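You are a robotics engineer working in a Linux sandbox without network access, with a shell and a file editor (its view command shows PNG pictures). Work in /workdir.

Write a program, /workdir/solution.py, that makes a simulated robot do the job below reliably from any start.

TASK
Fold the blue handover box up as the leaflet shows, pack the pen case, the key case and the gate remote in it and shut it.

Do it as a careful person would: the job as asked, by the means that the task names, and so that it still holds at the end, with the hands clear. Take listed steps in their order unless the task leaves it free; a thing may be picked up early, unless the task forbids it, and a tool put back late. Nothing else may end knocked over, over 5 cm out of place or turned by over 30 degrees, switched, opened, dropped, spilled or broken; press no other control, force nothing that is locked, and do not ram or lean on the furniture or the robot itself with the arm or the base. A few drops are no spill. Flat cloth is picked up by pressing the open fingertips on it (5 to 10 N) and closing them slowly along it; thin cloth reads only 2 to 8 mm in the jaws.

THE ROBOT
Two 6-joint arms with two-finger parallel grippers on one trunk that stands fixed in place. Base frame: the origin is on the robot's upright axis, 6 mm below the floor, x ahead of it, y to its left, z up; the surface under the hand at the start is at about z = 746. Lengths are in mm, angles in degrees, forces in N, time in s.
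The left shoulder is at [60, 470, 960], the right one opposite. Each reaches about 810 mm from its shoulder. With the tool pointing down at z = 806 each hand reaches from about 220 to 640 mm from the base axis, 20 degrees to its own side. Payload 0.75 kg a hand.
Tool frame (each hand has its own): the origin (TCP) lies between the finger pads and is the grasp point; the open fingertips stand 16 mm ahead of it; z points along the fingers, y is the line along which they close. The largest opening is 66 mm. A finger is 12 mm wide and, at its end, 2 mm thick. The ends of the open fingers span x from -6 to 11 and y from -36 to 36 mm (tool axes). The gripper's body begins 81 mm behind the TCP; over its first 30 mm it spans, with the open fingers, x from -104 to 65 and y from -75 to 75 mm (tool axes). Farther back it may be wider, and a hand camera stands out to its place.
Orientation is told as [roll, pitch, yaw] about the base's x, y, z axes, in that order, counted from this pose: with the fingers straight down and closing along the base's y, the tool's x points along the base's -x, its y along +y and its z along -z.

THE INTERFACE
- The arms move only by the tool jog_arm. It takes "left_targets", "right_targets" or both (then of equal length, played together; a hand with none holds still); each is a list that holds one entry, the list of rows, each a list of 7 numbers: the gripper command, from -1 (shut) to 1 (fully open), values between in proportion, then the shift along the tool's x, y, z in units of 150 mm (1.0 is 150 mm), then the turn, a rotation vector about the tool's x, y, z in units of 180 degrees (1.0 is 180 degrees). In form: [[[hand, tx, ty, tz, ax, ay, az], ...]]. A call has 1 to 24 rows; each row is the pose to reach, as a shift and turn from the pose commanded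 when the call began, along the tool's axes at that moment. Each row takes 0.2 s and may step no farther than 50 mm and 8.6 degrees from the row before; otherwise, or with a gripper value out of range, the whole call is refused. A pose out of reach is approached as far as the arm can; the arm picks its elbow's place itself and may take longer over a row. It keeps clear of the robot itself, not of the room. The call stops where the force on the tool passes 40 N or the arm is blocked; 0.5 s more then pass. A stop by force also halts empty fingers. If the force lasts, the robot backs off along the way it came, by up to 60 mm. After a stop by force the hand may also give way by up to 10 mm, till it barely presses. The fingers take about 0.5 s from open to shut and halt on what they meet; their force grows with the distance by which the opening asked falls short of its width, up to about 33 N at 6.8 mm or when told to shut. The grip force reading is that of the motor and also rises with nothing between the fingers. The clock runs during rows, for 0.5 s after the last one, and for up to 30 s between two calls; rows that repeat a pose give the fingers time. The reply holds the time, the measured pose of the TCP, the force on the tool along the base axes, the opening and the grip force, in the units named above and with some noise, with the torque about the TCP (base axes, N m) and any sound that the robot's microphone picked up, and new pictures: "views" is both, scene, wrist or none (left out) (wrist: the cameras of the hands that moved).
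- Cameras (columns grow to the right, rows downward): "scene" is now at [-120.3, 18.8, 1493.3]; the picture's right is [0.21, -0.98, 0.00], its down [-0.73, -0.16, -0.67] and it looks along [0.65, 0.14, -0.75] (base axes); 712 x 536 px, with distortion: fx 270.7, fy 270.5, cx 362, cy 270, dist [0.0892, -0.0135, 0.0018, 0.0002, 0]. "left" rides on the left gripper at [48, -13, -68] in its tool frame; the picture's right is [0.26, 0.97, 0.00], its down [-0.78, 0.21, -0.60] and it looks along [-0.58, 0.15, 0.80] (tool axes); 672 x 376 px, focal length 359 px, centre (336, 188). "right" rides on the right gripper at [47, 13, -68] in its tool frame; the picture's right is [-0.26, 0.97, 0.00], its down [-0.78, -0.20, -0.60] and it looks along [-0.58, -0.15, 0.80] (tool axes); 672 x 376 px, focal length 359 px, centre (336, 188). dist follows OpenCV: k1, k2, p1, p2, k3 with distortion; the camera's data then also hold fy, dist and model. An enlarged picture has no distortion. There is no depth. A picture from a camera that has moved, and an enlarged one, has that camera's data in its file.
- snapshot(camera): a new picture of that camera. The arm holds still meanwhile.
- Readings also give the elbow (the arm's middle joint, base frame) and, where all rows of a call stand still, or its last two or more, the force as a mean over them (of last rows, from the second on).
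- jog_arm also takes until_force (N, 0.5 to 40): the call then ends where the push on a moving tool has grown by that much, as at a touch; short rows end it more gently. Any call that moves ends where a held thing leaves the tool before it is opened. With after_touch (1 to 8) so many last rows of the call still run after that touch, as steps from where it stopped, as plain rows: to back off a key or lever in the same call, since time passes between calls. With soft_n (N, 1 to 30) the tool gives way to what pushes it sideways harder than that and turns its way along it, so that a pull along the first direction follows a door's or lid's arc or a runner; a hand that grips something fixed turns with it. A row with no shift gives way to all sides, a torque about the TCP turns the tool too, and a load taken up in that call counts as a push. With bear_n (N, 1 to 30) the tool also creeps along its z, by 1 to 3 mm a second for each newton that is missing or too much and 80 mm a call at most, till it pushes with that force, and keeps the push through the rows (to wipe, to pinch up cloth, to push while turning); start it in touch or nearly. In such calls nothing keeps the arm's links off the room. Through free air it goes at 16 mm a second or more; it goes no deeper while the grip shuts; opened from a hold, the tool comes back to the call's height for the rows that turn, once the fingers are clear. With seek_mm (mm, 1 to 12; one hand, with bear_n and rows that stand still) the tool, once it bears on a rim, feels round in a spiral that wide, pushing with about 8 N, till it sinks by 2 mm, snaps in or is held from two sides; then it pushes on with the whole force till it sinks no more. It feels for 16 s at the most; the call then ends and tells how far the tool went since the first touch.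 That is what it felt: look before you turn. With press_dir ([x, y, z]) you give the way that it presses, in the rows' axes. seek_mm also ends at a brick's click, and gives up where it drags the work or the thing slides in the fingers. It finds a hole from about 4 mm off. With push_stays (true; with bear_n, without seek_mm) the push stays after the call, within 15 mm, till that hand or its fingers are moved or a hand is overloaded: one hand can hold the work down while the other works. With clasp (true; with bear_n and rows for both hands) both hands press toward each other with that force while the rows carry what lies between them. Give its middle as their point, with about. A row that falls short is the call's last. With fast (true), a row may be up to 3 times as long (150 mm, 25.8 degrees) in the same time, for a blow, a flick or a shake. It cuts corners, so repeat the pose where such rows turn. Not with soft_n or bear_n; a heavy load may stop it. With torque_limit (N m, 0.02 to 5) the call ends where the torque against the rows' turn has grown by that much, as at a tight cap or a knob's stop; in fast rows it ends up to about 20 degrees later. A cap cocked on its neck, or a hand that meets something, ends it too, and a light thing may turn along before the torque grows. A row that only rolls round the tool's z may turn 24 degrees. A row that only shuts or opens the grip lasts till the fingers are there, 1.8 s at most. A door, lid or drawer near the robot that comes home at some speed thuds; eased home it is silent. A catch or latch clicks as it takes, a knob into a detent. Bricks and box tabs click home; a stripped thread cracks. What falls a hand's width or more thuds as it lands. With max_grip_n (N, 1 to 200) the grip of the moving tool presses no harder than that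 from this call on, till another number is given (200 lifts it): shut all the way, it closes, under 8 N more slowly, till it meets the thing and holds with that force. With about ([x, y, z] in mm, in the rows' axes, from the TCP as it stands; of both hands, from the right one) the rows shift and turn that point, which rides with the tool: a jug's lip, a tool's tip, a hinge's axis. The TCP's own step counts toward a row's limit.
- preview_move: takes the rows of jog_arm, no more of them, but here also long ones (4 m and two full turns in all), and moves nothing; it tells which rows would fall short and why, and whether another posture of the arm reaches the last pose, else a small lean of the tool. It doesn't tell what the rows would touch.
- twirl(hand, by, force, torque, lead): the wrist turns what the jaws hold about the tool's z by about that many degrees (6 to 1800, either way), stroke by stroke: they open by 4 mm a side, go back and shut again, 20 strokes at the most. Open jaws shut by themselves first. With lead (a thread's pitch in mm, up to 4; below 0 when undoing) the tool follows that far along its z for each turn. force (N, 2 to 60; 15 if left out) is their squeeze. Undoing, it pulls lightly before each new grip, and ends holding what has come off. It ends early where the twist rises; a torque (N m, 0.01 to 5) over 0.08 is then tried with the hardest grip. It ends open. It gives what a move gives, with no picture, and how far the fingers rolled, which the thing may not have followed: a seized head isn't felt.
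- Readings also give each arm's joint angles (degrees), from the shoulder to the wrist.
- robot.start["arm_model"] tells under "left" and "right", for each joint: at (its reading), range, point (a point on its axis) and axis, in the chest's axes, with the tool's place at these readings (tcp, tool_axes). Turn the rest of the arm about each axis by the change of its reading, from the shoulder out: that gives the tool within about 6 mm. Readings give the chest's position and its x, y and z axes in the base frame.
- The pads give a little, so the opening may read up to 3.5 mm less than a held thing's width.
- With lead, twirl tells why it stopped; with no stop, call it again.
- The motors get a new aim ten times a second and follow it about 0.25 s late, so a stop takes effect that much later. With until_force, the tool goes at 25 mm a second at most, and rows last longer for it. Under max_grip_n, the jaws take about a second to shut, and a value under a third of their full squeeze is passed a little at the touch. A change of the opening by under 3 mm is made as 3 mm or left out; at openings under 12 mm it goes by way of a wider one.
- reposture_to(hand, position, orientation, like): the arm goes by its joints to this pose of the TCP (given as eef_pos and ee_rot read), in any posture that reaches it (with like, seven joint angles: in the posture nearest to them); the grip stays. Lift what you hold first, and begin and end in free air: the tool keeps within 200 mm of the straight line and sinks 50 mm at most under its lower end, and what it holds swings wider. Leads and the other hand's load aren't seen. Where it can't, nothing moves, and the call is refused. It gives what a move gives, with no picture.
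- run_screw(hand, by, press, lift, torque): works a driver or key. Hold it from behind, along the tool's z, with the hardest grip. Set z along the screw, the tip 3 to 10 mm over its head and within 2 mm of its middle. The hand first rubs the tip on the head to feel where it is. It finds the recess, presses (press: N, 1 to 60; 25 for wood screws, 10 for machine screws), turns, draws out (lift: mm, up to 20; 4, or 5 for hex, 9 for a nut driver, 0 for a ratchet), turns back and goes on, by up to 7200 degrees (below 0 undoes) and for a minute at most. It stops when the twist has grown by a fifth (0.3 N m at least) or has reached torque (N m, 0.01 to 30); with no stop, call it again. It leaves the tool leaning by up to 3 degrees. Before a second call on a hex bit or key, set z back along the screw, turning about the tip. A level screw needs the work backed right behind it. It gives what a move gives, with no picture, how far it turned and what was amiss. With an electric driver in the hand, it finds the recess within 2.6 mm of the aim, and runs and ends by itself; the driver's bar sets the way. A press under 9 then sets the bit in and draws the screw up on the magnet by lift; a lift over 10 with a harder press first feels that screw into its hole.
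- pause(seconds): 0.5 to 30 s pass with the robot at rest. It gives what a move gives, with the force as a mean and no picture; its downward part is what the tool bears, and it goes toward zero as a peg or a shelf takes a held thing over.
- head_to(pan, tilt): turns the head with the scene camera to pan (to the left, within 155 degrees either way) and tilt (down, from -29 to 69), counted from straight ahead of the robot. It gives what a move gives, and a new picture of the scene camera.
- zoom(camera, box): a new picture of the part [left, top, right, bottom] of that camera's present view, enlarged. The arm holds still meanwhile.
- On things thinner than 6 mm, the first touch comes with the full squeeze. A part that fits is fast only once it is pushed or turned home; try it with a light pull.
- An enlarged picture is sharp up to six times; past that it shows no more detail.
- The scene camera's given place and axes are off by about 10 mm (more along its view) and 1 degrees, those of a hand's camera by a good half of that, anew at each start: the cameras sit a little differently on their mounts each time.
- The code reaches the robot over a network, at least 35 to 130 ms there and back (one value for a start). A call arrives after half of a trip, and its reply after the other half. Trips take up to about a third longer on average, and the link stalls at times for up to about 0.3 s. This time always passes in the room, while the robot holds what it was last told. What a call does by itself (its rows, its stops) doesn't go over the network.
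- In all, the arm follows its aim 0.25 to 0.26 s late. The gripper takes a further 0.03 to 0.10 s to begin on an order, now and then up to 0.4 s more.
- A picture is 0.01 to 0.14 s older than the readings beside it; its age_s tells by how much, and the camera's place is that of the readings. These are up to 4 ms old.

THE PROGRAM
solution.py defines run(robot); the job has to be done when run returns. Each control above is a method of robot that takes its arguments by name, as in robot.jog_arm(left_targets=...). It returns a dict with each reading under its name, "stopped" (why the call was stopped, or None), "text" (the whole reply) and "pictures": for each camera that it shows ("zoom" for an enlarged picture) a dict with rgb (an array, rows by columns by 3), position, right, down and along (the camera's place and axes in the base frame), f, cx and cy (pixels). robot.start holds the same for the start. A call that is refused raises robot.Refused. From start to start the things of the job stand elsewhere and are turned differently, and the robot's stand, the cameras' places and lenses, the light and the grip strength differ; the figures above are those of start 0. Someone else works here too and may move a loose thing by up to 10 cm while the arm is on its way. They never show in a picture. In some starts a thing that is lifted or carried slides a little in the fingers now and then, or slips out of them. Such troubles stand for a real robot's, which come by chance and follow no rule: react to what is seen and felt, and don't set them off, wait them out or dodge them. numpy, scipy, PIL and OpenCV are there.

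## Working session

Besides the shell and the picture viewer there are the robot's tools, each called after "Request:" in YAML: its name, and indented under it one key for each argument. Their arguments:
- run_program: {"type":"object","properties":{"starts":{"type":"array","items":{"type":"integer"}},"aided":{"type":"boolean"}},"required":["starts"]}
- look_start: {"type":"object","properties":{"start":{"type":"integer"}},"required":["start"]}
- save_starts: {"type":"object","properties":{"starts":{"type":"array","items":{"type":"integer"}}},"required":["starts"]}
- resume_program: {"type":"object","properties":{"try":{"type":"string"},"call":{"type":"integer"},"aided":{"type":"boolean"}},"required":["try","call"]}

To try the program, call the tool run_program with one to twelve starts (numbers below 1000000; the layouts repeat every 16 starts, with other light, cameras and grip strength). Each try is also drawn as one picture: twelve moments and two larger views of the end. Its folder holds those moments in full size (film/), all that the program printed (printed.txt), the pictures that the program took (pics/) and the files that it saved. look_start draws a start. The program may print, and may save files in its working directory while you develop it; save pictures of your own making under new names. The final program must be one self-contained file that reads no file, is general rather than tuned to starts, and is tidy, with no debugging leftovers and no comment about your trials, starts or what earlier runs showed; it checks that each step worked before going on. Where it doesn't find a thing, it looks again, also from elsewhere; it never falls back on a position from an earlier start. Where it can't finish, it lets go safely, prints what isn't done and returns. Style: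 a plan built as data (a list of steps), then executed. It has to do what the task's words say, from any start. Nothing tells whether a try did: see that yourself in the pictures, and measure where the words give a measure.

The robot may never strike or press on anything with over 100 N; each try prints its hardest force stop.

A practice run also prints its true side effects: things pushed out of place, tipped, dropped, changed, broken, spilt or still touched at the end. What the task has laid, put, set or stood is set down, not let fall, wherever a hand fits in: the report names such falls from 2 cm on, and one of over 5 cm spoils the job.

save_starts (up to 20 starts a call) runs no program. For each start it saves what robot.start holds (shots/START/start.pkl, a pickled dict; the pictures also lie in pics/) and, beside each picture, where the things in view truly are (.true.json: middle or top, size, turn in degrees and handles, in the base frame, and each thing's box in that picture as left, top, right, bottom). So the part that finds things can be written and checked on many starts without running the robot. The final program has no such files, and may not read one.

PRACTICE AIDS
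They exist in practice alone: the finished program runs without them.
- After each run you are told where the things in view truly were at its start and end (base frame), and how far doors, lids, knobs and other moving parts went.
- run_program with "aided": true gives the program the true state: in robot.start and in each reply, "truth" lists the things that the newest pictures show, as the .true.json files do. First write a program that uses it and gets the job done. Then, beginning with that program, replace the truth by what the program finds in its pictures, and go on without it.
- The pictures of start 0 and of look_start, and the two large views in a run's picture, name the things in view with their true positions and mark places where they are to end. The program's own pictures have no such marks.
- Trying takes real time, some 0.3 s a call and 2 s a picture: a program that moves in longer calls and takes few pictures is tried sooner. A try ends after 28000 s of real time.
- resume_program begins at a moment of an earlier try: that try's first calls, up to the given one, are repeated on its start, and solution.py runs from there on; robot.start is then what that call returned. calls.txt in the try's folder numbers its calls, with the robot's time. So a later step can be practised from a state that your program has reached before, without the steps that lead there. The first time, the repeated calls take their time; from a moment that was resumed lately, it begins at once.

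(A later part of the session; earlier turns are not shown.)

```bash
cd /workdir && cat src/b_arm.py; cat dev/dbg.py
```

```text
# ---------------------------------------------------------------- arms

class Trouble(Exception):
    """A step did not work."""


OPEN = 66.0
TIP = vec(4.7, 0.0, 16.0)
JOINT_LOW = vec(-170, -100, 24, -170, 12, -170)
JOINT_HIGH = vec(170, 67, 170, 170, 122, 170)
# A joint rests short of its command by these weights of [weight, way, way * |load|], in degrees.
LAG_GUESS = np.array([[0, 0.15, 0], [-0.155, 0.25, 0.08], [-0.13, 0.15, 0.13],
                      [-0.3, 0.15, 0], [-0.3, 0.25, 0], [0, 0.2, 0]])
LAG_DOUBT = np.array([[0.01, 0.03, 0.01], [0.04, 0.1, 0.03], [0.05, 0.1, 0.04],
                      [0.2, 0.04, 0.05], [0.2, 0.04, 0.05], [0.01, 0.04, 0.01]])
# Degrees by which each joint gives under one newton metre.
GIVE = vec(0.95, 0.216, 0.22, 3.0, 0.7, 3.0)
# The robot stops at a force reading of 40 N, which includes the joints' friction.
FORCE_CEILING = 32.0


def fingertip(finger, opening):
    """End of one finger's pad (finger is +1 or -1, or 0 for the middle) in the tool frame."""
    return TIP + Y * finger * opening / 2


def tool_at(point, R, finger=0, opening=0.0):
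    """Tool pose with orientation R that puts a fingertip at point."""
    return pose(R, point - R @ fingertip(finger, opening))


# A finger, with y counted from its pad; then the rail, the body and the cameras of a hand.
FINGER = sections((16, (-0.25, 9.73), (0.03, 1.72)), (-16, (-11.58, 16.12), (3.07, 15.6)),
                  (-46, (-23, 23), (6, 23)), (-72, (-23, 23), (8.5, 26)))
BODY = [sections((-72, (-22, 22), (-75, 75)), (-100, (-22, 22), (-75, 75))),
        sections((-90, (-40, 40), (-40, 40)), (-230, (-40, 40), (-40, 40))),
        sections((-100, (-106, -30), (-23, 23)), (-145, (-106, -30), (-23, 23))),
        sections((-64, (40, 69), (-26, 0)), (-92, (40, 69), (-26, 0)))]
FINGER_PLANES, BODY_PLANES = planes_of(FINGER), [planes_of(part) for part in BODY]


class Goal:
    """A tool pose and opening, and the force that one of the fingertips is to exert there."""

    def __init__(self, T, opening, force=(0, 0, 0), finger=0):
        self.T, self.opening = T, opening
        self.wrench = np.concatenate([force, np.cross(T[:3, :3] @ fingertip(finger, opening), force)])


class Arm:
    """One arm: its kinematics, the errors of its readings, and the lag of its soft joints."""

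    def __init__(self, robot, side):
        self.robot, self.side, self.partner = robot, side, None
        model = robot.start["arm_model"][side]
        points = np.array(model["point"]) + robot.start["chest position"]
        self.shoulder = points[1]
        upper = points[3] - points[1]
        self.upper = norm(upper)
        self.crook = heading(vec(upper[2], upper @ unit(np.cross(model["axis"][1], Z)))) - model["at"][1]
        self.fore = norm(points[5] - points[3])
        self.hand = norm(np.subtract(model["tcp"], model["point"][5]))
        self.offsets, self.base = np.zeros(6), np.zeros(3)
        self.reply = robot.start
        self.command = pose(squared(np.transpose(model["tool_axes"])), np.add(model["tcp"], robot.start["chest position"]))
        self.mount = inverse(self.command) @ camera_pose(robot.start["pictures"][side])
        self.signs = np.sign((self.links(self.angles(self.command))[1] * np.delete(model["axis"], 2, axis=0)).sum(1))
        self.aim = self.joints()
        self.way, self.lead, self.trim, self.wrench = np.zeros((4, 6))
        self.grip, self.astray, self.clicks = OPEN, True, 0
        self.lag = LAG_GUESS.copy()
        self.lag_cov = np.array([np.diag(d ** 2) for d in LAG_DOUBT])

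    def links(self, q):
        """Points and axes of the joints, and the tool pose, as the motors reckon them."""
        turn = spin(Z * q[0])
        elbow = self.shoulder + turn @ spin(Y * (q[1] + self.crook)) @ Z * self.upper
        fore = turn @ spin(Y * (q[1] + q[2])) @ spin(Z * q[3])
        wrist = elbow + fore[:, 2] * self.fore
        R = fore @ spin(Y * q[4]) @ spin(Z * q[5])
        points = np.array([self.shoulder, self.shoulder, elbow, wrist, wrist, wrist])
        axes = np.array([Z, turn[:, 1], turn[:, 1], fore[:, 2], fore[:, 1], R[:, 2]])
        return points, axes, pose(R, wrist + R[:, 2] * self.hand)

    def angles(self, T):
        """Inverse of links, for a pose or a stack of poses."""
        reach = T[..., :3, 3] - T[..., :3, 2] * self.hand - self.shoulder
        waist, out, up = np.arctan2(reach[..., 1], reach[..., 0]), np.hypot(reach[..., 0], reach[..., 1]), reach[..., 2]
        bend = np.arccos(np.clip((out ** 2 + up ** 2 - self.upper ** 2 - self.fore ** 2) / (2 * self.upper * self.fore), -1, 1))
        lean = np.arctan2(out, up) - np.arctan2(self.fore * np.sin(bend), self.upper + self.fore * np.cos(bend))
        xy = (T[..., 0, :3] + 1j * T[..., 1, :3]) * np.exp(-1j * waist)[..., None]
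        zx = (T[..., 2, :3] + 1j * xy.real) * np.exp(-1j * (lean + bend))[..., None]
        x, y, z = zx.imag, xy.imag, zx.real
        wrist = np.arctan2(y[..., 2], x[..., 2]), np.arccos(np.clip(z[..., 2], -1, 1)), np.arctan2(z[..., 1], -z[..., 0])
        return np.degrees(np.stack([waist, lean, bend, *wrist], axis=-1)) + self.crook * vec(0, -1, 1, 0, 0, 0)

    def load(self, q):
        """Rough torque of the arm's own weight on each joint, in N m."""
        points, axes, T = self.links(q)
        weights = [(1, 7.8, 0.3 * points[1] + 0.7 * points[2]), (2, 7.2, 0.38 * points[2] + 0.62 * points[3]),
                   (5, 7.2, apply(T, (-8, 0, -108)))]
        torque = np.zeros(6)
        for last, newtons, centre in weights:
            torque[:last + 1] += (np.cross(centre - points, -Z * newtons) * axes).sum(1)[:last + 1] / 1000
        return torque

    def joints(self):
        """The joint readings, made finer by the reading of the tool's place."""
        q = self.signs * np.delete(self.reply[self.side + "_joint angles"], 2)
        points, axes, T = self.links(q)
        J = np.radians(np.cross(axes, T[:3, 3] - points))
        return q + J @ np.linalg.solve(J.T @ J + 6 * np.eye(3), self.reply[self.side + "_eef_pos"] - T[:3, 3])

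    def reposture(self, T):
        """Go to a pose by the joints; afterwards the commanded pose is known exactly."""
        turn = Rotation.from_matrix(T[:3, :3] @ TOOL_DOWN).as_euler("xyz", degrees=True)
        like = np.insert(self.signs * self.angles(T), 2, 0)
        self.hear(self.robot.reposture_to(hand=self.side, position=T[:3, 3].tolist(), orientation=turn.tolist(), like=like.tolist()))
        self.command, self.aim = T, self.joints()
        self.way, self.trim, self.wrench = np.zeros((3, 6))
        self.lead, self.astray = self.angles(T) - self.aim, False

    def true_pose(self, q):
        return shift(self.base) @ self.links(q + self.offsets)[2]

    def solve(self, T):
        return self.angles(shift(-self.base) @ T) - self.offsets

    def margin(self, T):
        """Degrees by which the joints stay inside their range at this pose, or at each of a stack of poses."""
        q = self.solve(T)
        return np.minimum(q - JOINT_LOW, JOINT_HIGH - q).min(-1)

    def clearance(self, points, T, opening=None):
        """How far the hand stays from these points at this pose; without an opening, the fingers do not count."""
        local = apply(inverse(T), points) * (1, np.sign(self.shoulder[1]), 1)
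        gaps = [outside(planes, local) for planes in BODY_PLANES]
        if opening is not None:
            gaps.append(outside(FINGER_PLANES, np.column_stack([local[:, 0], np.abs(local[:, 1]) - opening / 2, local[:, 2]])))
        return np.min(gaps, initial=99.0)

    def hand_parts(self, T, opening):
        """Corners of the convex parts of the hand at this pose, the two fingers first."""
        fingers = [(FINGER + Y * opening / 2) * (1, finger, 1) for finger in (1, -1)]
        return [apply(T, part * (1, np.sign(self.shoulder[1]), 1)) for part in fingers + BODY]

    def solids(self):
        """Corners of the convex parts of the hand and the arm as they stand."""
        joints = self.links(self.joints() + self.offsets)[0] + self.base
        return self.hand_parts(self.tool, self.opening) + [rounded(joints[1:3], 42), rounded(joints[2:4], 42)]

    @property
    def tool(self):
        return self.true_pose(self.joints())

    @property
    def target(self):
        return self.true_pose(self.aim)

    @property
    def opening(self):
        return self.reply[self.side + "_opening"]

    @property
    def force(self):
        return np.array(self.reply[self.side + "_contact_force"])

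    def tip(self, finger=0):
        return apply(self.tool, fingertip(finger, self.opening))

    def compliance(self, way):
        """Millimetres by which the tool gives in this direction under one newton."""
        points, axes, T = self.links(self.aim)
        return np.radians(GIVE) @ (np.cross(axes, T[:3, 3] - points) @ way) ** 2 / 1000

    def lag_terms(self, q, effort=0.0):
        weight = self.load(q)
        return np.stack([weight, self.way, self.way * np.abs(weight - effort)], axis=1)

    def learn_lag(self):
        """Refine the lag model from where a move through free air came to rest."""
        q = self.joints()
        terms, lags = self.lag_terms(q), self.angles(self.command) - q
        for j in np.flatnonzero(np.abs(self.way) > 0.99):
            gain = self.lag_cov[j] @ terms[j] / (terms[j] @ self.lag_cov[j] @ terms[j] + 0.12 ** 2)
            self.lag[j] += gain * np.clip(lags[j] - self.lag[j] @ terms[j], -0.6, 0.6)
            self.lag_cov[j] -= np.outer(gain, terms[j] @ self.lag_cov[j])

    def steps_along(self, goals, pace, turn):
        """Joint angles, opening and wrench, row by row, along straight lines through goals."""
        steps, T, grip, wrench = [], self.target, self.grip, self.wrench
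        for goal in goals:
            if self.margin(goal.T) < min(-5, self.margin(T) - 1):
                raise Trouble(f"the {self.side} arm cannot reach its next pose")
            move = pose_vector(inverse(T) @ goal.T)
            count = max(1, int(np.ceil(max(norm(move[:3]) / pace, norm(move[3:]) / turn))))
            for share in np.arange(1, count + 1) / count:
                steps.append((self.solve(blend(T, goal.T, share)), grip + (goal.opening - grip) * share,
                              wrench + (goal.wrench - wrench) * share))
            T, grip, wrench = goal.T, goal.opening, goal.wrench
        return steps

    def advance(self, step):
        """Move the commanded pose on by a row, ahead of the joints by their lag and give. Returns the lead still owed."""
        q, self.grip, self.wrench = step
        self.way, self.aim = np.clip(self.way + (q - self.aim) / 0.08, -1, 1), q
        points, axes, T = self.links(q)
        levers = np.hstack([np.cross(axes, T[:3, 3] - points), axes]) / 1000
        effort = levers @ self.wrench
        lags = self.lag * self.lag_terms(q, effort)
        friction = lags[:, 1:].sum(1)
        felt = np.linalg.lstsq(levers, friction / GIVE, rcond=0.01)[0][:3]
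        share = max([0.0] + [s for s in np.linspace(0, 1, 11) if norm(self.wrench[:3] + s * felt) < FORCE_CEILING])
        lead = lags[:, 0] + share * friction + GIVE * effort + self.trim
        self.lead = self.lead + (lead - self.lead) / max(1.0, np.abs(lead - self.lead).max() / 0.8)
        self.command = self.links(q + self.lead)[2]
        return np.abs(lead - self.lead).max()

    def recover(self):
        """After a stop, reckon the commanded pose from the force on the tool."""
        self.aim, self.astray = self.joints(), True
        self.way, self.trim, self.wrench = np.zeros((3, 6))
        points, axes, T = self.links(self.aim)
        effort = -np.cross(axes, T[:3, 3] - points) @ self.force / 1000 - axes @ self.reply[self.side + "_torque"]
        self.lead = (self.lag[:, 0] * self.load(self.aim) + GIVE * effort) * (1, 1, 1, 0, 0, 0)
        self.command = self.links(self.aim + self.lead)[2]

    def resume(self):
        """Take up again the push that a stop of the other arm has cancelled."""
        step = self.aim, self.grip, self.wrench
        self.recover()
        if step[2].any():
            self.play([step] * 2)

    def hear(self, reply):
        self.reply = self.partner.reply = reply
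        self.clicks += str(reply.get("heard")).count("click")

    def hold(self, seconds):
        self.hear(self.robot.pause(seconds=seconds))

    def play(self, steps, **options):
        """Run steps. A stop is trouble, unless something has merely left the jaws."""
        steps = list(steps)
        while steps:
            rows, sent, origin = [], [], inverse(self.command)
            length = 24 if len(steps) > 32 or len(steps) < 23 else len(steps) - 9
            while steps and len(rows) < length:
                sent.append(steps[0])
                if self.advance(steps[0]) < 0.01 or len(steps) > 1:
                    steps.pop(0)
                move = pose_vector(origin @ self.command)
                rows.append([float(np.clip(2 * self.grip / OPEN - 1, -1, 1)), *(move[:3] / 150).tolist(), *(move[3:] / 180).tolist()])
            self.hear(self.robot.jog_arm(**{self.side + "_targets": [rows]}, **options))
            servo_log(self, options)  #DEV
            if self.reply["stopped"] or re.search("commanded pose|out of reach", self.reply["text"]):
                slip = re.search(r"row (\d+).*left the tool", self.reply["text"])
                self.recover()
                if not slip:
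                    self.partner.recover()
                    raise Trouble(f"the {self.side} arm was stopped")
                self.partner.resume()
                steps = sent[min(int(slip[1]), len(sent)) - 1:] + steps

    def follow(self, goals, pace=8.0, turn=4.0, **options):
        self.play(self.steps_along(goals, pace, turn), **options)

    def move(self, T, opening=None, pace=8.0, turn=4.0, **options):
        self.follow([Goal(T, self.grip if opening is None else opening)], pace, turn, **options)

    def jaws(self, opening, rows=2, **options):
        self.play([(self.aim, opening, self.wrench)] * rows, **options)

    def raised(self, T, height):
        """The pose lifted till the whole hand is at this height or more, and eased where the arm cannot reach that."""
        q = self.solve(T)
        T = shift(Z * max(0.0, height - np.vstack(self.hand_parts(T, OPEN))[:, 2].min())) @ T
        while self.solve(T)[2] < JOINT_LOW[2]:
            T = shift(-3 * unit((T[:3, 3] - T[:3, 2] * self.hand - self.shoulder) * (1, 1, 0))) @ T
        return self.true_pose(np.clip(q + wrap(self.solve(T) - q), JOINT_LOW - 2, JOINT_HIGH + 2))

    def route(self, goal, height, count):
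        """Poses from above where the hand is to above goal, with the joints turning evenly."""
        ends = [self.solve(self.raised(T, height)) for T in (self.target, goal)]
        return [self.raised(self.true_pose(q), height) for q in np.linspace(*ends, count + 1)]

    def swing(self, goal, opening, height):
        """Go to goal through free air, with the whole hand at this height or more on the way."""
        if self.margin(goal) < -5:
            raise Trouble(f"the {self.side} arm cannot reach its next pose")
        self.trim, self.wrench = np.zeros((2, 6))
        if self.astray or np.abs(self.aim - self.joints()).max() > 40:
            self.move(self.raised(self.target, height + 10), pace=15)
            self.reposture(self.links(self.aim)[2])
        fine = self.route(goal, height, 20)
        moves = [pose_vector(inverse(a) @ b) for a, b in zip(fine, fine[1:])]
        count = 1 + int(20 * max(max(norm(m[:3]) / 36, norm(m[3:]) / 6.5) for m in moves))
        steps = self.steps_along([Goal(fine[0], self.grip)], 25, 6)
        steps += [(self.solve(T), grip, self.wrench)
                  for T, grip in zip(self.route(goal, height, count), np.linspace(self.grip, opening, count + 1))][1:]
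        count = 2 + int(norm(pose_vector(inverse(goal) @ fine[-1]) * (1, 1, 1, 5, 5, 5)) / 16)
        steps += [(self.solve(blend(fine[-1], goal, sin(90 * share))), opening, self.wrench) for share in np.arange(1, count + 1) / count]
        self.play(steps + steps[-1:])
        self.learn_lag()

    def ease(self, *shares):
        """Lessen the push without moving."""
        self.play([(self.aim, self.grip, self.wrench * share) for share in shares])

    def unload(self):
        """Take the push off the fingertips where they are, so that nothing jerks when they leave."""
        if self.wrench[2] < -18:
            self.ease(0.8, 0.65)
        here = self.tool
        self.follow([Goal(here, self.grip, Z * self.wrench[2] * share) for share in (0.8, 0.8, 0.3, 0.3, 0, 0)])

    def withdraw(self, distance, opening=None):
        """Draw the hand back along its fingers."""
        self.move(self.raised(self.target @ shift(-Z * distance), 0), opening, pace=12)

    def settle(self, within=1.5, tries=4):
        """Lean on the command till the tool is within so many millimetres of its target."""
        for _ in range(tries):
            miss = pose_vector(inverse(self.target) @ self.tool)
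            print('   settle', self.side, miss) if VERBOSE else 0  #DEV
            if norm(miss[:3]) < within and norm(miss[3:]) < within / 2:
                return
            short = self.aim - self.joints()
            against = short * self.way < -0.08
            self.way = np.where(against, np.sign(short) * 0.5, self.way)
            self.trim = self.trim + np.where(against, 0, np.clip(short, -2, 2))
            self.jaws(self.grip, rows=1)
import sys,pickle,time,glob
np.set_printoptions(suppress=True,linewidth=220,precision=1)
TN={'left side':('side',-1),'right side':('side',1),'left front ear':('front ear',-1),'right front ear':('front ear',1),'left back ear':('back ear',-1),'right back ear':('back ear',1),'front wall':'front','wall top':'top','inner wall':'inner','back wall':'back','lid':'lid','lid flap':'flap','left lid wing':('wing',-1),'right lid wing':('wing',1)}
SH={('side',-1):'L',('side',1):'R',('front ear',-1):'LF',('front ear',1):'RF',('back ear',-1):'LB',('back ear',1):'RB','front':'F','top':'T','inner':'I','back':'B','lid':'lid','flap':'flap',('wing',-1):'LW',('wing',1):'RW'}
VERBOSE=0
class Spy:
    """Development wrapper: logs extra reply text, keeps the newest truth."""
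    def __init__(s,robot):
        s._r=robot;s.start=robot.start;s.Refused=robot.Refused;s.n=0;s.folds={};s.seen={};s.box=None;s.clock=0;s.things={};s._truth(robot.start)
        sys.stdout=open('log.txt','w',buffering=1)
    def _truth(s,r):
        if r.get('truth'):
            s.seen={TN[t['name'][18:]]:t['now'] for t in r['truth'] if t['name'][18:] in TN};s.folds.update(s.seen)
            s.things.update({t['name']:t for t in r['truth']});s.box=s.things.get('blue handover box')
    def __getattr__(s,k):
        def f(**kw):
            r=getattr(s._r,k)(**kw);s.n+=1;s._truth(r);s.clock=r.get('clock',s.clock)
            if k in('jog_arm','reposture_to','pause'):
                for l in r['text'].split('\n'):
                    if not l.startswith(('left_','right_','chest','head','clock','left joints','right joints','stops so far')):print('  TXT',s.n,l[:260])
            return r
        return f
    def tr(s,all=False):
        if not s.box:return ''
        old=s.__dict__.setdefault('old',{});ks=[k for k in SH if k in s.folds and (all or abs(s.folds[k]-old.get(k,0))>.9)];old.update({k:s.folds[k] for k in ks})
        return f"box{[int(v) for v in s.box['centre']]},{s.box['yaw']:.0f},t{s.box['tilt']} "+' '.join(f"{SH[k]}{'=' if k in s.seen else '~'}{s.folds[k]:.1f}" for k in ks)
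def note(cell,tag,arm=None,finger=0,pic=None):
    r=cell.robot;arm=arm or cell.left;B=inverse(cell.box.T)
    if pic and 'w' in pic: draw(cell,cell.hand_view(arm),tag)
    if pic and 's' in pic: draw(cell,cell.close_up(apply(cell.box.T,[(x,y,z) for x in(-130,130) for y in ((-140,140) if 'l' not in pic else (-100,300)) for z in (0,70 if 'h' not in pic else 200)])),tag)
    if pic and 'o' in pic:
        o=cell.left if arm is cell.right else cell.right;v=View(r.start['pictures'].get(o.side) or dict(rgb=np.zeros((2,2,3)),f=359,cx=336,cy=188),o.tool@o.mount);c=v.project(arm.tip(-finger));k=70
        draw(cell,View(r.zoom(camera=o.side,box=[int(v) for v in np.clip([c[0]-k,c[1]-k*.6,c[0]+k,c[1]+k*.6],0,[672,376]*2)])['pictures']['zoom'],v.T),tag)
    print(f'[{r.n} {r.clock:.0f}s] {tag}','tip',apply(B,arm.tip(finger)),'F',B[:3,:3]@arm.force,'w',arm.opening,arm.reply[arm.side+'_finger_force'],r.tr())
CELL=[None]
import io
class _P(pickle.Pickler):
    def persistent_id(s,o):
        if isinstance(o,Spy):return 'robot'
        if isinstance(o,type) and globals().get(o.__name__) is o and o.__name__ in('Cell','Arm','Box','Hold','Stroke','Stance'):return o.__name__
def save(cell,tag):
    r=cell.robot
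    with open(f'state_{tag}.pkl','wb') as f:_P(f).dump((cell,r.n,r.folds,r.things))
    print(f'SAVED {tag} at call {r.n}')
def load(robot,path):
    class U(pickle.Unpickler):
        def persistent_load(s,k):return robot if k=='robot' else globals()[k]
    cell,n,f,t=U(open('/workdir/runs/'+path,'rb')).load();robot.n=n;robot.folds={**f,**robot.folds};robot.things={**t,**robot.things};CELL[0]=cell
    if 'left_eef_pos' in robot.start:cell.left.hear(robot.start)
    cell.map_robot()
    return cell
def troubled(cell):
    r=cell.robot;r.troubles=r.__dict__.get('troubles',0)+1;note(cell,'trouble',None,0,'slh')
    if r.troubles>MAXT:raise Exception('too many troubles')
MAXT=12
def sighted(cell,item,view,camera,score,T):
    import os;os.makedirs('my',exist_ok=True);r=cell.robot;im=np.ascontiguousarray(view.picture['rgb'][...,::-1])
    cv2.polylines(im,[cv2.convexHull(view.project(apply(T,item.solid)).astype(np.int32))],True,(0,255,0),1)
    name=f"my/{r.n:04d}_item";pickle.dump((view.picture,view.T,view.hidden>0,item.name,cell.white[camera],T),open(name+'.pkl','wb'));cv2.imwrite(name+'.png',im)
    t=r.things.get(item.name);L=inverse(cell.box.T)@T
    print(f'[{r.n}] sight',item.name,camera,round(score,2),*((T[:3,3],round(wrap(heading(T[:,1]),180)),'inbox',L[:2,3],'true',t and (np.add(t['centre'],cell.right.base).round(),t['yaw'])) if score>.35 else ()))
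def play_plan(robot,cell=None,first=0,last=99):
    cell=CELL[0]=cell or Cell(robot)
    for i,e in enumerate(PLAN):
        if first<=i<=last:
            t=time.process_time();print(f'== {i}',e[0])
            ok=carry_out(cell,*e);print(f'   cpu {time.process_time()-t:.0f} clock {robot.clock:.0f}',robot.tr())
            if not ok:print('NOT DONE');return
            save(cell,str(i))
    print('ALL DONE',robot.tr(1))
def draw(cell,view,tag,box=None):
    import os;os.makedirs('my',exist_ok=True);r=cell.robot;box=box or cell.box
    name=f"my/{r.n:03d}_{tag.replace(' ','_')}";pickle.dump((view.picture,view.T,box.T,box.folds,r.folds,r.box,[(a.tool,a.opening,a.joints()) for a in(cell.left,cell.right)]),open(name+'.pkl','wb'))
    im=np.ascontiguousarray(view.picture['rgb'][...,::-1])
    for T,o in zip(box.frames().values(),OUTLINES):
        for a,b in zip(o,np.roll(o,-1,0)):
            n=int(norm(b-a)/5)+2
            for p in view.project(apply(T,np.c_[np.linspace(a,b,n),np.full(n,1.5)])):
                if np.abs(p).max()<2000:cv2.circle(im,(int(p[0]*8),int(p[1]*8)),4,(0,255,255),-1,cv2.LINE_AA,3)
    cv2.imwrite(name+'.png',im)
def servo_log(a,options):
    with open('servo.pkl','ab') as f:
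        q=a.joints();P,A,T=a.links(q);F=a.force;M=np.array(a.reply[a.side+'_torque'])
        pickle.dump(dict(n=a.robot.n,side=a.side,cmd=a.angles(a.command),q=q,aim=a.aim,way=a.way,load=a.load(q),tau=np.cross(A,T[:3,3]-P)@F/1000+A@M,F=F,M=M,opt=options,stopped=a.reply['stopped']),f)
def experiment(f):
    def run(robot):
        robot=Spy(robot)
        try: f(robot)
        except Exception:
            import traceback;print(traceback.format_exc()[-700:])
        robot.head_to(pan=120,tilt=0)
    return run
def true_box(things,folds):
    """Box from truth (pivots and centre), in the true base frame."""
    b=things['blue handover box'];P=[(None,vec(0,0,0),b['centre'])]
    for t in things.values():
        k=TN.get(t['name'][18:])
        if k in('front','back','top','inner','lid','flap') or k and k[0]=='side':P.append((PANELS[k][0],vec(*PANELS[k][1],0),t['pivot']))
        if k:P.append((k,vec(*(OUTLINES[NAMES.index(k)].min(0)+OUTLINES[NAMES.index(k)].max(0))/2,0),t['centre']))
    mk=lambda x:Box(pose(spin(Z*x[3]),x[:3])).folded(folds)
    def f(x):
        F=mk(x).frames();return np.concatenate([apply(F[k or 'floor'],p)-q for k,p,q in P]+[[x[3]-b['yaw']]])
    return mk(least_squares(f,[*b['centre'],b['yaw']],loss='soft_l1',f_scale=.5).x)
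def sync(cell,show=True):
    r=cell.robot;r.things={};r.snapshot(camera='scene');fixB(r);tb=true_box(r.things,r.folds)
    if not hasattr(cell,'W'):cell.W=cell.box.T@inverse(tb.T)
    T=cell.W@tb.T;T[2,3]=cell.box.T[2,3];cell.box=Box(T,tb.folds)
    if show:print(f'[{r.n}] sync',r.tr())
def fixB(r):
    t=r.things.get('blue handover box lid')
    if t and 'back' not in r.seen:
        c=spin(Z*-r.box['yaw'])@(np.array(t['centre'])-r.box['centre']);L=r.folds['lid']
        r.folds['back']=round(heading(vec(c[1]-79,c[2]))-heading(vec(51.5+74*cos(L),74*sin(L))),1)
def paint(v,box):
    im=np.ascontiguousarray(v.picture['rgb'][...,::-1])
    e=Edges(v,box);m=e.misses(4)
    for p,k in zip(e.pixels[::2],m[::2]):cv2.circle(im,(int(p[0]*8),int(p[1]*8)),6,(0,255,0) if abs(k)<1.8 else (0,0,255),-1,cv2.LINE_AA,3)
    return im
def looked(cell,view,box,loose,seen):
    import os;os.makedirs('my',exist_ok=True);r=cell.robot;e=Edges(view,box);g=np.abs(e.misses(3))<1.8
    name=f"my/{r.n:04d}";pickle.dump((view.picture,view.T,view.hidden>0,cell.box.T,cell.box.folds,loose,dict(r.folds)),open(name+'.pkl','wb'));cv2.imwrite(name+'.png',paint(view,box))
    if loose is None and seen:return
    print(f'[{r.n} {r.clock:.0f}s] look','' if seen else 'FAILED',f'{g.sum()}/{len(g)}',box.T[:2,3].round(),round(heading(box.T[:,0])),' '.join(f"{SH[k]}={box.folds[k]:.1f}"+(f"({r.folds[k]:.1f})" if k in r.seen else '') for k in SH if k in (loose or ()) or k in r.seen and abs(r.folds[k]-box.folds[k])>5 or abs(box.folds[k]-cell.box.folds[k])>3))
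def which(robot,paths):
    class U(pickle.Unpickler):
        def persistent_load(s,k):return robot if k=='robot' else globals()[k]
    def d(p):
        r=U(open('/workdir/runs/'+p,'rb')).load()[0].left.reply
        return sum(norm(np.subtract(r[k],robot.start[k])) for k in('left_eef_pos','right_eef_pos','clock') if k in robot.start)
    return min(paths,key=d)
def resume(robot,*items):
    """items: (run, step, last)"""
    P={f'{r}/state_{s}.pkl':(s,l) for r,s,l in items};p=which(robot,P);print('RESUME',p)
    play_plan(robot,load(robot,p),P[p][0]+1,P[p][1])
```

```bash
cd /workdir && cat src/e_cell.py src/h_pack.py
```

```text
# ---------------------------------------------------------------- the work place

TABLE_GUESS = 742.0
MAT = block((-210, 210), (-210, 210), (0,))
TABLE_ROUND_MAT = block((-232, 400), (-480, 480), (-50, 50))
TRAY_FLOOR = 5.0
TRAY_RIM = [block(xs, ys, (TRAY_FLOOR, 10)) for s in (-1, 1) for xs, ys in (((84 * s, 90 * s), (-105, 105)), ((-90, 90), (99 * s, 105 * s)))]
# What the hands and the box keep clear of. The robot's own plate is given from between its shoulders.
EMPTY_TRAY = block((-90, 90), (-105, 105), (-50, 10))
LOADED_TRAY = np.vstack([EMPTY_TRAY, block((-80, 80), (-80, 80), (25,))])
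LEAFLET_STAND = sections((-50, (-25, 300), (-320, 320)), (275, (95, 300), (-320, 320)))
ROBOT_PLATE = block((-80, 122), (-600, 600), (-185, -110))
SHOULDER = block((-75, 75), (-75, 75), (-110, 60))


class Cell:
    """The robot, and what it knows of the things on the table."""

    def __init__(self, robot):
        self.robot = robot
        self.arms = self.left, self.right = Arm(robot, "left"), Arm(robot, "right")
        self.left.partner, self.right.partner = self.right, self.left
        self.head = robot.start["pictures"]["scene"]
        self.head_pose = camera_pose(self.head)
        self.table = TABLE_GUESS
        self.box = Box(shift((425, 100, TABLE_GUESS)))
        self.table_top = self.tray = self.hold = None
        self.obstacles, self.white, self.sides = {}, {}, [("side", -1), ("side", 1)]
        self.map_robot()

    def plate(self):
        return ROBOT_PLATE + np.mean([arm.shoulder + arm.base for arm in self.arms], axis=0)

    def map_robot(self):
        self.obstacles["plate"] = planes_of(self.plate())
        self.obstacles.update({arm.side: planes_of(SHOULDER + arm.shoulder + arm.base) for arm in self.arms})

    def head_view(self, picture):
        view = View(picture, self.head_pose)
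        view.hide(self.left.solids() + self.right.solids() + [self.plate()])
        return view

    def overview(self):
        return self.head_view(self.robot.snapshot(camera="scene")["pictures"]["scene"])

    def close_up(self, points):
        """Enlarged picture from the head that holds all these points."""
        pixels = View(self.head, self.head_pose).project(points)
        size = self.head["rgb"].shape[1::-1]
        corners = np.clip([pixels.min(0) - 7, pixels.max(0) + 8], 0, size)
        return self.head_view(self.robot.zoom(camera="scene", box=[int(v) for v in corners.ravel()])["pictures"]["zoom"])

    def hand_view(self, arm):
        return View(self.robot.snapshot(camera=arm.side)["pictures"][arm.side], arm.tool @ arm.mount)

    def table_colour(self, views):
        """Colour of the bare table in these pictures of one camera."""
        around = np.vstack([view.from_above(view.rgb, self.box.T[:3, 3] - (150, 500, 0), (200, 70), 5) for view in views]).reshape(-1, 3)
        return np.median(around[(np.ptp(around, axis=1) < 0.33 * around.max(1)) & (around.max(1) > 80)], axis=0)

    def free_arms(self):
        return [arm for arm in self.arms if not self.hold or arm is not self.hold.arm]

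    def room(self, points):
        """How far these points, or each set in a stack of them, stay from the things round the box."""
        return np.min([np.full(points.shape[:-2], 99.0)] + [outside(planes, points).min(-1) for planes in self.obstacles.values()], axis=0)

    def go(self, arm, goal, opening, least=30):
        """Swing an arm to goal, as low as the box and the things round it allow, but this far above the table."""
        card = self.box.raised_points()[::3]

        def gap(height):
            return min(min(arm.clearance(card, T, OPEN) - 12, self.room(np.vstack(arm.hand_parts(T, OPEN))))
                       for T in arm.route(goal, height, 16))

        arm.swing(goal, opening, max(self.table + np.arange(least, 300, 25), key=lambda height: min(8, gap(height)) - height / 50))

    def park(self, *arms):
        """Take arms up and to their own sides, out of the head's view."""
        for arm in arms:
            rest = pose(TOOL_DOWN, arm.shoulder + vec(250, np.sign(arm.shoulder[1]) * 60, 110))
            if norm((rest - arm.target)[:3, 3]) > 60:
                self.go(arm, rest, OPEN, 70)

    def sight_blank(self):
        """Pose of the flat blank as the head sees it."""
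        found = find_box(self.overview(), [self.box], 600)
        if found is None:
            raise Trouble("the flat blank is not in view")
        view = self.close_up(apply(found.T, EDGE_POINT))
        view.T = inverse(found.T) @ self.head_pose
        if fit_camera(view) is None:
            raise Trouble("the blank's outline does not fit")
        return self.head_pose @ inverse(view.T)

    def box_view(self, loose):
        spread = self.box.folded({name: angles[0] for name, angles in loose.items()})
        return self.close_up(apply(self.box.T, np.vstack(self.box.solids() + spread.solids())))

    def glance(self, loose, least=0):
        """Fit the model of the box to a new picture. Returns whether that worked, with so much seen of each loose panel."""
        view = self.box_view(loose)
        box = track(view, self.box, loose)
        seen = Edges(view, box).agree(110) and all(Edges(view, box, carried_by(name)).agree(least, 0.3) for name in loose)
        looked(self, view, box, loose, seen)  #DEV
        if seen:
            self.box = box
        return seen

    def look(self, loose=None):
        """Bring the model of the box up to date: as things are, then with the hands away, then searching all round."""
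        loose = loose or {}
        if self.glance(loose, 12):
            return
        self.park(*self.free_arms())
        if self.glance(loose):
            return
        guesses = [self.box.folded({name: np.quantile(angles, share) for name, angles in loose.items()}) for share in (0.1, 0.3, 0.5) if loose]
        self.box = find_box(self.overview(), [self.box] + guesses, 350) or self.box
        if not self.glance(loose):
            raise Trouble("the box does not look as it should")

    def angle(self, name, low, high):
        """Look, and tell the angle of a crease that may be anywhere in this range."""
        self.look({name: (low, high)})
        return self.box.folds[name]

    def check_box(self):
        """Make sure that the box still lies where it did."""
        view = self.box_view({})
        box = track(view, self.box, {})
        edges, moved = Edges(view, box), norm(pose_vector(inverse(self.box.T) @ box.T))
        looked(self, view, box, None, edges.agree(0) and moved < 3)  #DEV
        if len(edges.points) > 110 and (moved > 3 or not edges.agree(0)):
            raise Trouble("the box was moved")


def find_the_blank(cell):
    """Find the flat blank, and take the table's height and the head's tilt from it."""
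    cell.park(*cell.arms)
    for pan, tilt in ((8, 48), (30, 48), (-15, 48)):
        cell.head = cell.robot.head_to(pan=pan, tilt=tilt)["pictures"]["scene"]
        cell.head_pose = camera_pose(cell.head)
        try:
            T = cell.sight_blank()
        except Trouble:
            continue
        cell.box = Box(level(T))
        cell.head_pose = cell.box.T @ inverse(T) @ cell.head_pose
        cell.table = T[2, 3] - CARD / 2
        return
    raise Trouble("the flat blank was not found")


def map_the_table(cell):
    """Find the mat under the box, the foot of the leaflet's stand behind it, and the tray."""
    cell.park(*cell.free_arms())
    view = cell.close_up(block((210, 800), (-480, 620), (cell.table,)))
    cell.white["scene"] = cell.table_colour([view])
    hue, saturation, brightness = view.colours(cell.white["scene"])
    brown = (hue > 21) & (hue < 50) & (saturation > 0.25)
    pale = ~brown & (view.card < 0.3) & (brightness > 0.65)
    mat_score, mat = outline_fit(view, 1.0 * brown - pale, [MAT], cell.box.at(0, 0, -CARD / 2), 220, 5.0, range(-50, 40, 2), 20)
    tray_score, tray = outline_fit(view, 2.0 * brown - 1, TRAY_RIM, mat[:3, 3], 560, 3.0, range(0, 180, 3), 6)
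    print('map', round(mat_score, 2), mat[:2, 3], round(heading(mat[:, 0])), round(tray_score, 2), tray[:2, 3], round(heading(tray[:, 0])))  #DEV
    if mat_score < 0.1 or tray_score < 0.3:
        raise Trouble("the mat or the tray was not found")
    grid = np.insert(np.mgrid[-212:272:4, -208:209:4].T, 2, 0, axis=2)

    def on_mat(image):
        return view.sample(image.astype(np.float32), view.project(apply(mat, grid)), 0)

    def patches(chosen):
        return grid[binary_opening(chosen, np.ones((3, 3)))]

    # The table's rim is brown too, so the mat's near edge is taken from the mat's own shade.
    own = np.all([np.abs(on_mat(channel) - np.median(on_mat(channel)[on_mat(brown) > 0.9])) < slack
                  for channel, slack in ((hue, 3.5), (saturation, 0.09))], axis=0)
    mat = mat @ shift(X * (208 + patches(own)[:, 0].min(initial=-165)))
    print('mat', mat[:2, 3], round(heading(mat[:, 0])))  #DEV
    beyond = patches(((on_mat(pale) > 0.5) & (grid[..., 0] > 60) | (grid[..., 0] > 210)) & (np.abs(grid[..., 1]) < 195))
    foot, turn = max(((beyond @ spin(Z * turn)[:, 0]).min(), turn) for turn in range(-15, 16))
    print('stand', foot, turn)  #DEV
    cell.tray, cell.table_top = tray, planes_of(apply(mat, TABLE_ROUND_MAT))
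    cell.obstacles["tray"] = planes_of(apply(tray, LOADED_TRAY))
    cell.obstacles["stand"] = planes_of(apply(mat @ pose(spin(Z * turn)) @ shift(X * foot), LEAFLET_STAND))


def survey_poses(cell, arm, centre):
    """Varied tool poses from which the hand camera looks at a point."""
    out = unit((centre - arm.shoulder) * (1, 1, 0))
    across = np.cross(Z, out)
    poses = []
    for lean, cant, yaw, distance in ((0, 0, 0, 380), (20, 20, 60, 330), (50, -15, 130, 340), (20, -20, 90, 300),
                                      (-10, 15, 10, 290), (15, -15, -60, 380), (35, 15, -110, 300)):
        for extra in range(0, 60, 5):
            R = spin(-across * (lean + extra * 0.4)) @ spin(out * cant) @ spin(Z * (heading(out) + yaw)) @ TOOL_DOWN
            sight = R @ unit(arm.mount[:3, 2] - 0.15 * arm.mount[:3, 1])
            T = pose(R, centre - out * extra * 2 - sight * (distance + 3 * extra) - R @ arm.mount[:3, 3])
            T[2, 3] = max(T[2, 3], cell.table + 130, 990 if T[0, 3] < 280 else 0)
            if arm.margin(T) > 8 and cell.room(np.vstack(arm.hand_parts(T, OPEN))) > 40:
                poses.append(T)
                break
    return poses


def calibrate(cell, side):
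    """Find the arm's joint offsets and camera mount from pictures of the flat blank."""
    arm = getattr(cell, side)
    shots = []
    cell.look()
    for T in survey_poses(cell, arm, cell.box.at(0, 40, 0)):
        cell.go(arm, T, OPEN, 90)
        shots.append((arm.joints(), cell.hand_view(arm)))
    cell.park(arm)
    cell.check_box()
    cell.white[side] = cell.table_colour([view for _, view in shots])
    arm.mount = mount = fit_mount([view for _, view in shots], arm.mount)
    for _ in range(2):
        fits = []
        for q, view in shots:
            view.T = inverse(cell.box.T) @ arm.true_pose(q) @ arm.mount
            weight = fit_camera(view)
            if weight is not None:
                fits.append((q, cell.box.T @ view.T, weight))

        def misfit(x):
            arm.offsets, arm.base, arm.mount = x[:6], x[6:9], about(TIP, x[9:], 1) @ mount
            return np.concatenate([x / np.repeat((2.5, 15, 0.2), (6, 3, 3))] + [
                weight @ pose_vector(inverse(T) @ arm.true_pose(q) @ arm.mount) for q, T, weight in fits])

        misses = misfit(least_squares(misfit, np.zeros(12), loss="soft_l1").x)[12:]
    print('calib', side, len(shots), len(fits), arm.offsets, arm.base, np.abs(misses).reshape(-1, 6).max(1))  #DEV
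    if len(fits) < 4 or np.median(np.abs(misses)) > 2:
        raise Trouble(f"the {side} hand's pictures of the blank do not agree")
    cell.map_robot()


# ---------------------------------------------------------------- packing

class Item:
    """A thing to pack. Its frame lies under its middle, with x across it and y along it."""

    def __init__(self, name, width, length, height, corner, spot, coloured):
        self.name, self.width, self.coloured = name, width, coloured
        core = block(*np.outer(vec(width - 1, length - 1, height) / 2 - corner, (-1, 1)))
        self.solid = rounded(core, corner) + Z * height / 2
        self.spot = pose(spin(Z * 90), (*spot, CARD / 2))

    def fit(self, view, white, T, span, turns, cell, share):
        """Score and pose of the best match within span of a pose, turned from it by one of turns."""
        votes = 2.0 * binary_fill_holes(self.coloured(*view.colours(white))) - 1
        return outline_fit(view, votes, [self.solid], T[:3, 3], span, cell, heading(T[:, 0]) + np.array(turns), 12, share)


PEN_CASE = Item("pen case", 36, 135, 20, 2, (0, 29), lambda hue, sat, light: (hue > -25) & (hue < 10) & (sat > 0.15))
KEY_CASE = Item("key case", 38, 74, 20, 6, (-40, -24), lambda hue, sat, light: (hue > 10) & (hue < 22) & (sat > 0.35))
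REMOTE = Item("gate remote", 36, 66, 18, 5, (42, -24), lambda hue, sat, light: (sat < 0.25) & (light < 0.62))


def resting(cell, T):
    """This pose set down on what is under it: the box's floor, the tray or the table."""
    in_box = (np.abs(apply(inverse(cell.box.T), T[:3, 3])[:2]) < (SIDE_X, WALL_Y)).all()
    on_tray = outside(cell.obstacles["tray"], T[:3, 3]) < 0
    return shift(Z * (cell.table + (CARD if in_box else TRAY_FLOOR * on_tray) - T[2, 3])) @ T


def sight_item(cell, item, view, camera, T, span, share=1.0):
    """Pose of an item of which a picture shows this share within span of this pose, or None."""
    T = item.fit(view, cell.white[camera], resting(cell, T), span, range(-90, 90, 5), 2.5, share)[1]
    score, T = item.fit(view, cell.white[camera], resting(cell, T), 10, range(-5, 6), 1.0, share)
    sighted(cell, item, view, camera, score, T)  #DEV
    return resting(cell, T) if score > 0.55 else None


def sight_from_head(cell, item, T, span):
    view = cell.close_up(T[:3, 3] + block(*[(-span - 60, span + 60)] * 2, (0, 25)))
    return sight_item(cell, item, view, "scene", T, span)


def sight_from_hand(cell, arm, item, T, span, share=1.0):
    view = cell.hand_view(arm)
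    view.hide([finger[:12] for finger in arm.hand_parts(arm.tool, arm.opening)[:2]])
    return sight_item(cell, item, view, arm.side, T, span, share)


def sightings(cell, item):
    """Looks for an item, one after the other: in the box, on the tray, all round them, then with a hand's camera."""
    yield sight_from_head(cell, item, cell.box.T, 75)
    yield sight_from_head(cell, item, cell.tray, 100)
    between = blend(cell.tray, cell.box.T, 0.3)
    yield sight_from_head(cell, item, between, 300)
    for centre in (cell.tray, cell.box.T):
        for T in survey_poses(cell, cell.right, centre[:3, 3])[:2]:
            cell.go(cell.right, T, OPEN, 90)
            yield sight_from_hand(cell, cell.right, item, centre, 200)


def find_item(cell, item):
    cell.park(*cell.arms)
    cell.look()
    for T in sightings(cell, item):
        if T is not None:
            return T
    raise Trouble(f"the {item.name} was not found")


def handling(cell, arm, item, frame, roll, pitch, inner):
    """Stroke down to an item that lies in this frame, and up again."""
    wide = item.width + 12
    tilted = frame @ pose(spin(Y * roll), (0, 0, 6 + abs(roll) / 7))
    stroke = Stroke(cell, arm, [tilted], [(wide / 2, z, 0, wide) for z in (64, 0, 64)], (pitch,), (inner,))
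    card, T = cell.box.raised_points(), cell.box.T @ stroke.poses[0, 2]
    room = min(np.vstack(arm.hand_parts(T, wide)[2:])[:, 2].min() - cell.table - 25, arm.clearance(card, T))
    stroke.bias += 3 * max(0, -arm.clearance(card, T, item.width)) + shortfall(room) + abs(roll) / 12 + abs(pitch) / 80
    return stroke


class Transfer:
    """The ways in which either hand can take an item, by its long sides, from a pose to its spot in the box."""

    def __init__(self, cell, item, T):
        self.cell, self.item, self.T, self.ways = cell, item, T, []
        for arm, *lean in itertools.product(cell.arms, (0, 11, -11, 20, -20), (0, 14, -14, 27, -27, 40, -40), (1, -1)):
            strain = handling(cell, arm, item, inverse(cell.box.T) @ T, *lean).strains(cell.box.T[None]).min()
            for spot in (item.spot, item.spot @ pose(spin(Z * 180))) if strain < 12 else ():
                putting = handling(cell, arm, item, spot, *lean)
                putting.bias += strain
                if putting.bias < 15:
                    self.ways.append((putting, spot))
        if not self.ways:
            raise Trouble(f"the {item.name} lies out of reach")

    def strains(self, places):
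        return np.hstack([putting.strains(places) for putting, _ in self.ways])

    def check_held(self, arm):
        if abs(arm.opening - self.item.width) > 8:
            raise Trouble(f"the {self.item.name} is not in the hand")

    def pick(self, arm, grip, sure):
        """Take the item, unless the hand's camera shows it elsewhere and its place is not sure. Returns whether it is taken."""
        cell, item = self.cell, self.item
        cell.go(arm, shift(Z * 30) @ self.T @ grip, item.width + 20, 45)
        arm.settle()
        seen = sight_from_hand(cell, arm, item, self.T, 10, 0.4)
        miss = np.zeros(3) if seen is None else (inverse(self.T) @ seen)[:3, 3]
        if not sure and (seen is None or norm(miss) > 14):
            return False
        down = self.T @ shift(X * np.clip(miss[0], -12, 12)) @ grip
        arm.follow([Goal(shift(Z * height) @ down, arm.grip) for height in (22, 0)], pace=5)
        arm.settle(2, 2)
        arm.jaws(0, 6, max_grip_n=22)
        note(cell, 'picked', arm)  #DEV
        arm.move(shift(Z * 15) @ down)
        self.check_held(arm)
        return True

    def put(self, arm, down):
        self.cell.go(arm, shift(Z * 60) @ down, 0, 66)
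        arm.settle()
        self.check_held(arm)
        arm.follow([Goal(shift(Z * 8) @ down, 0), Goal(shift(Z * 3) @ down, 0), Goal(down, 0), Goal(down, 0, -3 * Z)])
        note(self.cell, 'put', arm)  #DEV
        arm.follow([Goal(down, 0)] + [Goal(down, self.item.width + 10)] * 3)
        arm.move(shift(Z * 60) @ down)

    def make(self, sure):
        putting, spot = self.ways[self.strains(self.cell.box.T[None]).argmin()]
        print('  transfer', putting.stances[0].pitch, putting.stances[0].inner, self.strains(self.cell.box.T[None]).min().round(1), putting.arm.side, round(np.degrees(np.arcsin(putting.stances[0].frame[2, 0]))))  #DEV
        if self.pick(putting.arm, inverse(spot) @ putting.poses[0, 2], sure):
            self.put(putting.arm, self.cell.box.T @ putting.poses[0, 2])


def pack(cell, *items):
    for item in items:
        tried_at = np.inf
        for _ in range(7):
            T = find_item(cell, item)
            miss = inverse(cell.box.T @ item.spot) @ T
            if np.abs(miss[:2, 3]).max() < 9 and abs(wrap(heading(miss[:, 0]), 180)) < 9:
                break
            transfer = Transfer(cell, item, T)
            if not place_for(cell, front_grip(cell), transfer, bearable=3):
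                transfer.make(sure=norm(T[:3, 3] - tried_at) < 5)
                tried_at = T[:3, 3]
        else:
            raise Trouble(f"the {item.name} does not lie in its place")


# ---------------------------------------------------------------- shutting

def behind_lid(back, lid, reach, roll=-45, opening=0, press=0):
    """Key with a fingertip on the outside of the lid, this far from its hinge, for these angles of back wall and lid."""
    x, z = WALL_H * vec(-cos(back), sin(back)) + astride(back + lid, reach, -CARD)[:2]
    return x, z, roll, opening, press


def spanning(lid, press=3, gap=1):
    """Key with one fingertip on the lid, which stands at this angle, and the other this far behind the back wall."""
    return behind_lid(90, lid, 57, -np.degrees(np.arccos((57 * sin(lid) + 1 + gap) / OPEN)), OPEN, press)


LOW_HAND = -62
# A finger lies flat across the front wall's top; its sharp tip would dig into the card.
STEADYING = [(14, 72, LOW_HAND, 0), (14, 58, LOW_HAND, 0), (14, 52.5, LOW_HAND, 0), (14, 52.5, LOW_HAND, 0, 15)]
# The push that bends the flap straight down, counted from its crease, and the room that it leaves between the hands.
PUSHING = np.array([(x, z, LOW_HAND, 0, 0, push) for x, z, push in ((-40, -8, 0), (-22, -15, 1), (-16, -24, 2), (-9, -30, 3), (-2, -31, 4))])
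TUCKED_GAP = 143.0


def tuck_flap(cell, front, rear):
    """Push the flap in against the left hand, and take it down into the box with both hands."""
    left, right = cell.arms
    x, _, z = rear.tip(left)
    box = cell.box.folded({"back": 90, "lid": np.clip(heading(vec(z - WALL_H, x)), 64, 78)})
    x, _, z = (inverse(front.frame) @ box.T @ box.crease("flap"))[:3, 3]
    keys = PUSHING + (x, z, 0, 0, 0, 0)
    right.move(front.pose(*keys[0]))
    right.settle()
    note(cell, f'ready {box.folds["lid"]:.1f}', right)  #DEV
    right.follow(front.path(*keys))
    key = keys[-1]
    for _ in range(5):
        slack = (left.tip(-rear.inner) - right.tip()) @ cell.box.T[:3, 1] - TUCKED_GAP
        note(cell, f'pushed {slack:.1f}', right)  #DEV
        if not 2 < abs(slack) < 30:
            break
        key[0] += np.clip(1.5 * slack, -6, 8)
        right.follow(front.path(key, key), pace=3)
    if slack > 8:
        raise Trouble("the flap does not give")
    for lid, key in zip((71, 75, 80), np.linspace(key, (key[0] - 5, 57, *key[2:]), 4)[1:]):
        right.follow(front.path(key, key), pace=3)
        left.follow(rear.path(spanning(lid - 4), spanning(lid), spacing=1.5))
        note(cell, 'lowered', right)  #DEV
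    right.ease(0.5, 0)
    right.withdraw(45)


def swing_lid_shut(cell):
    """The right hand keeps the box from sliding while the left brings the lid over; then it tucks the flap in."""
    left, right = cell.arms
    back, lid = cell.box.folds["back"] - 14, min(60, cell.box.folds["lid"])
    # A lid that is creased already is pushed near its hinge, or the wings would jam on the back ears.
    reach, over = 124 - 1.6 * max(0, lid), spanning(64, gap=7)
    upright = (90, lid, reach, -45 + lid / 4, OPEN, 0)
    raising = [behind_lid(*key) for key in ((back, lid, 190), *np.linspace((back, lid, reach, -45, 0, 0), upright, 7),
                                            *np.linspace(upright, (90, 64, 57, *over[2:]), 8)[1:])]
    at_lid = Stroke(cell, left, [cell.box.crease("back")], raising + [spanning(67), spanning(90)], (0, 10, -10))
    at_flap = Stroke(cell, right, [cell.box.crease("front")], STEADYING + [(-45, 90, LOW_HAND, 0)], (0, -10, 10, -20, -30))
    place_for(cell, front_grip(cell), at_lid, at_flap)
    front, rear = at_flap.easiest(), at_lid.easiest()
    if back + cell.box.folds["lid"] < 138:
        right.follow(at_flap.begin(front).path(*STEADYING))
        note(cell, 'steadied', right)  #DEV
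        left.follow(at_lid.begin(rear).path(*raising, spacing=5))
        note(cell, 'raised', left, at_lid.stances[rear].inner)  #DEV
        left.settle(2, 2)
        note(cell, 'settled', left, at_lid.stances[rear].inner)  #DEV
        right.unload()
        note(cell, 'unloaded', right)  #DEV
        right.move(shift(Z * 4) @ right.target, pace=2)
        note(cell, 'lifted', right)  #DEV
        right.withdraw(80)
        note(cell, 'away', left, at_lid.stances[rear].inner)  #DEV
    else:
        approach(cell, right, cell.box.T @ at_flap.poses[front, -1], 0)
        approach(cell, left, cell.box.T @ at_lid.poses[rear, -3], OPEN)
    rear = at_lid.stances[rear].moved(cell.box.T)
    left.follow(rear.path(over, spanning(67)))
    note(cell, 'spanned', left, rear.inner)  #DEV
    tuck_flap(cell, at_flap.stances[front].moved(cell.box.T), rear)
    left.follow(rear.path(spanning(80), spanning(90), spacing=2))
    if rear.tip(left)[2] < 60:
        left.follow(rear.path(spanning(90), spanning(90, 16)))
        left.hold(10)
    note(cell, 'pressed', left, rear.inner)  #DEV
    left.unload()
    left.withdraw(60)
    cell.park(right, left)


def shut_lid(cell):
    cell.obstacles["tray"] = planes_of(apply(cell.tray, EMPTY_TRAY))
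    for _ in range(4):
        cell.look({"back": (21, 99), "lid": (-6, 105)})
        if cell.box.folds["back"] + cell.box.folds["lid"] > 174:
            return
        swing_lid_shut(cell)
        cell.box = cell.box.folded({"back": 88, "lid": 92})
    raise Trouble("the lid does not stay shut")
```

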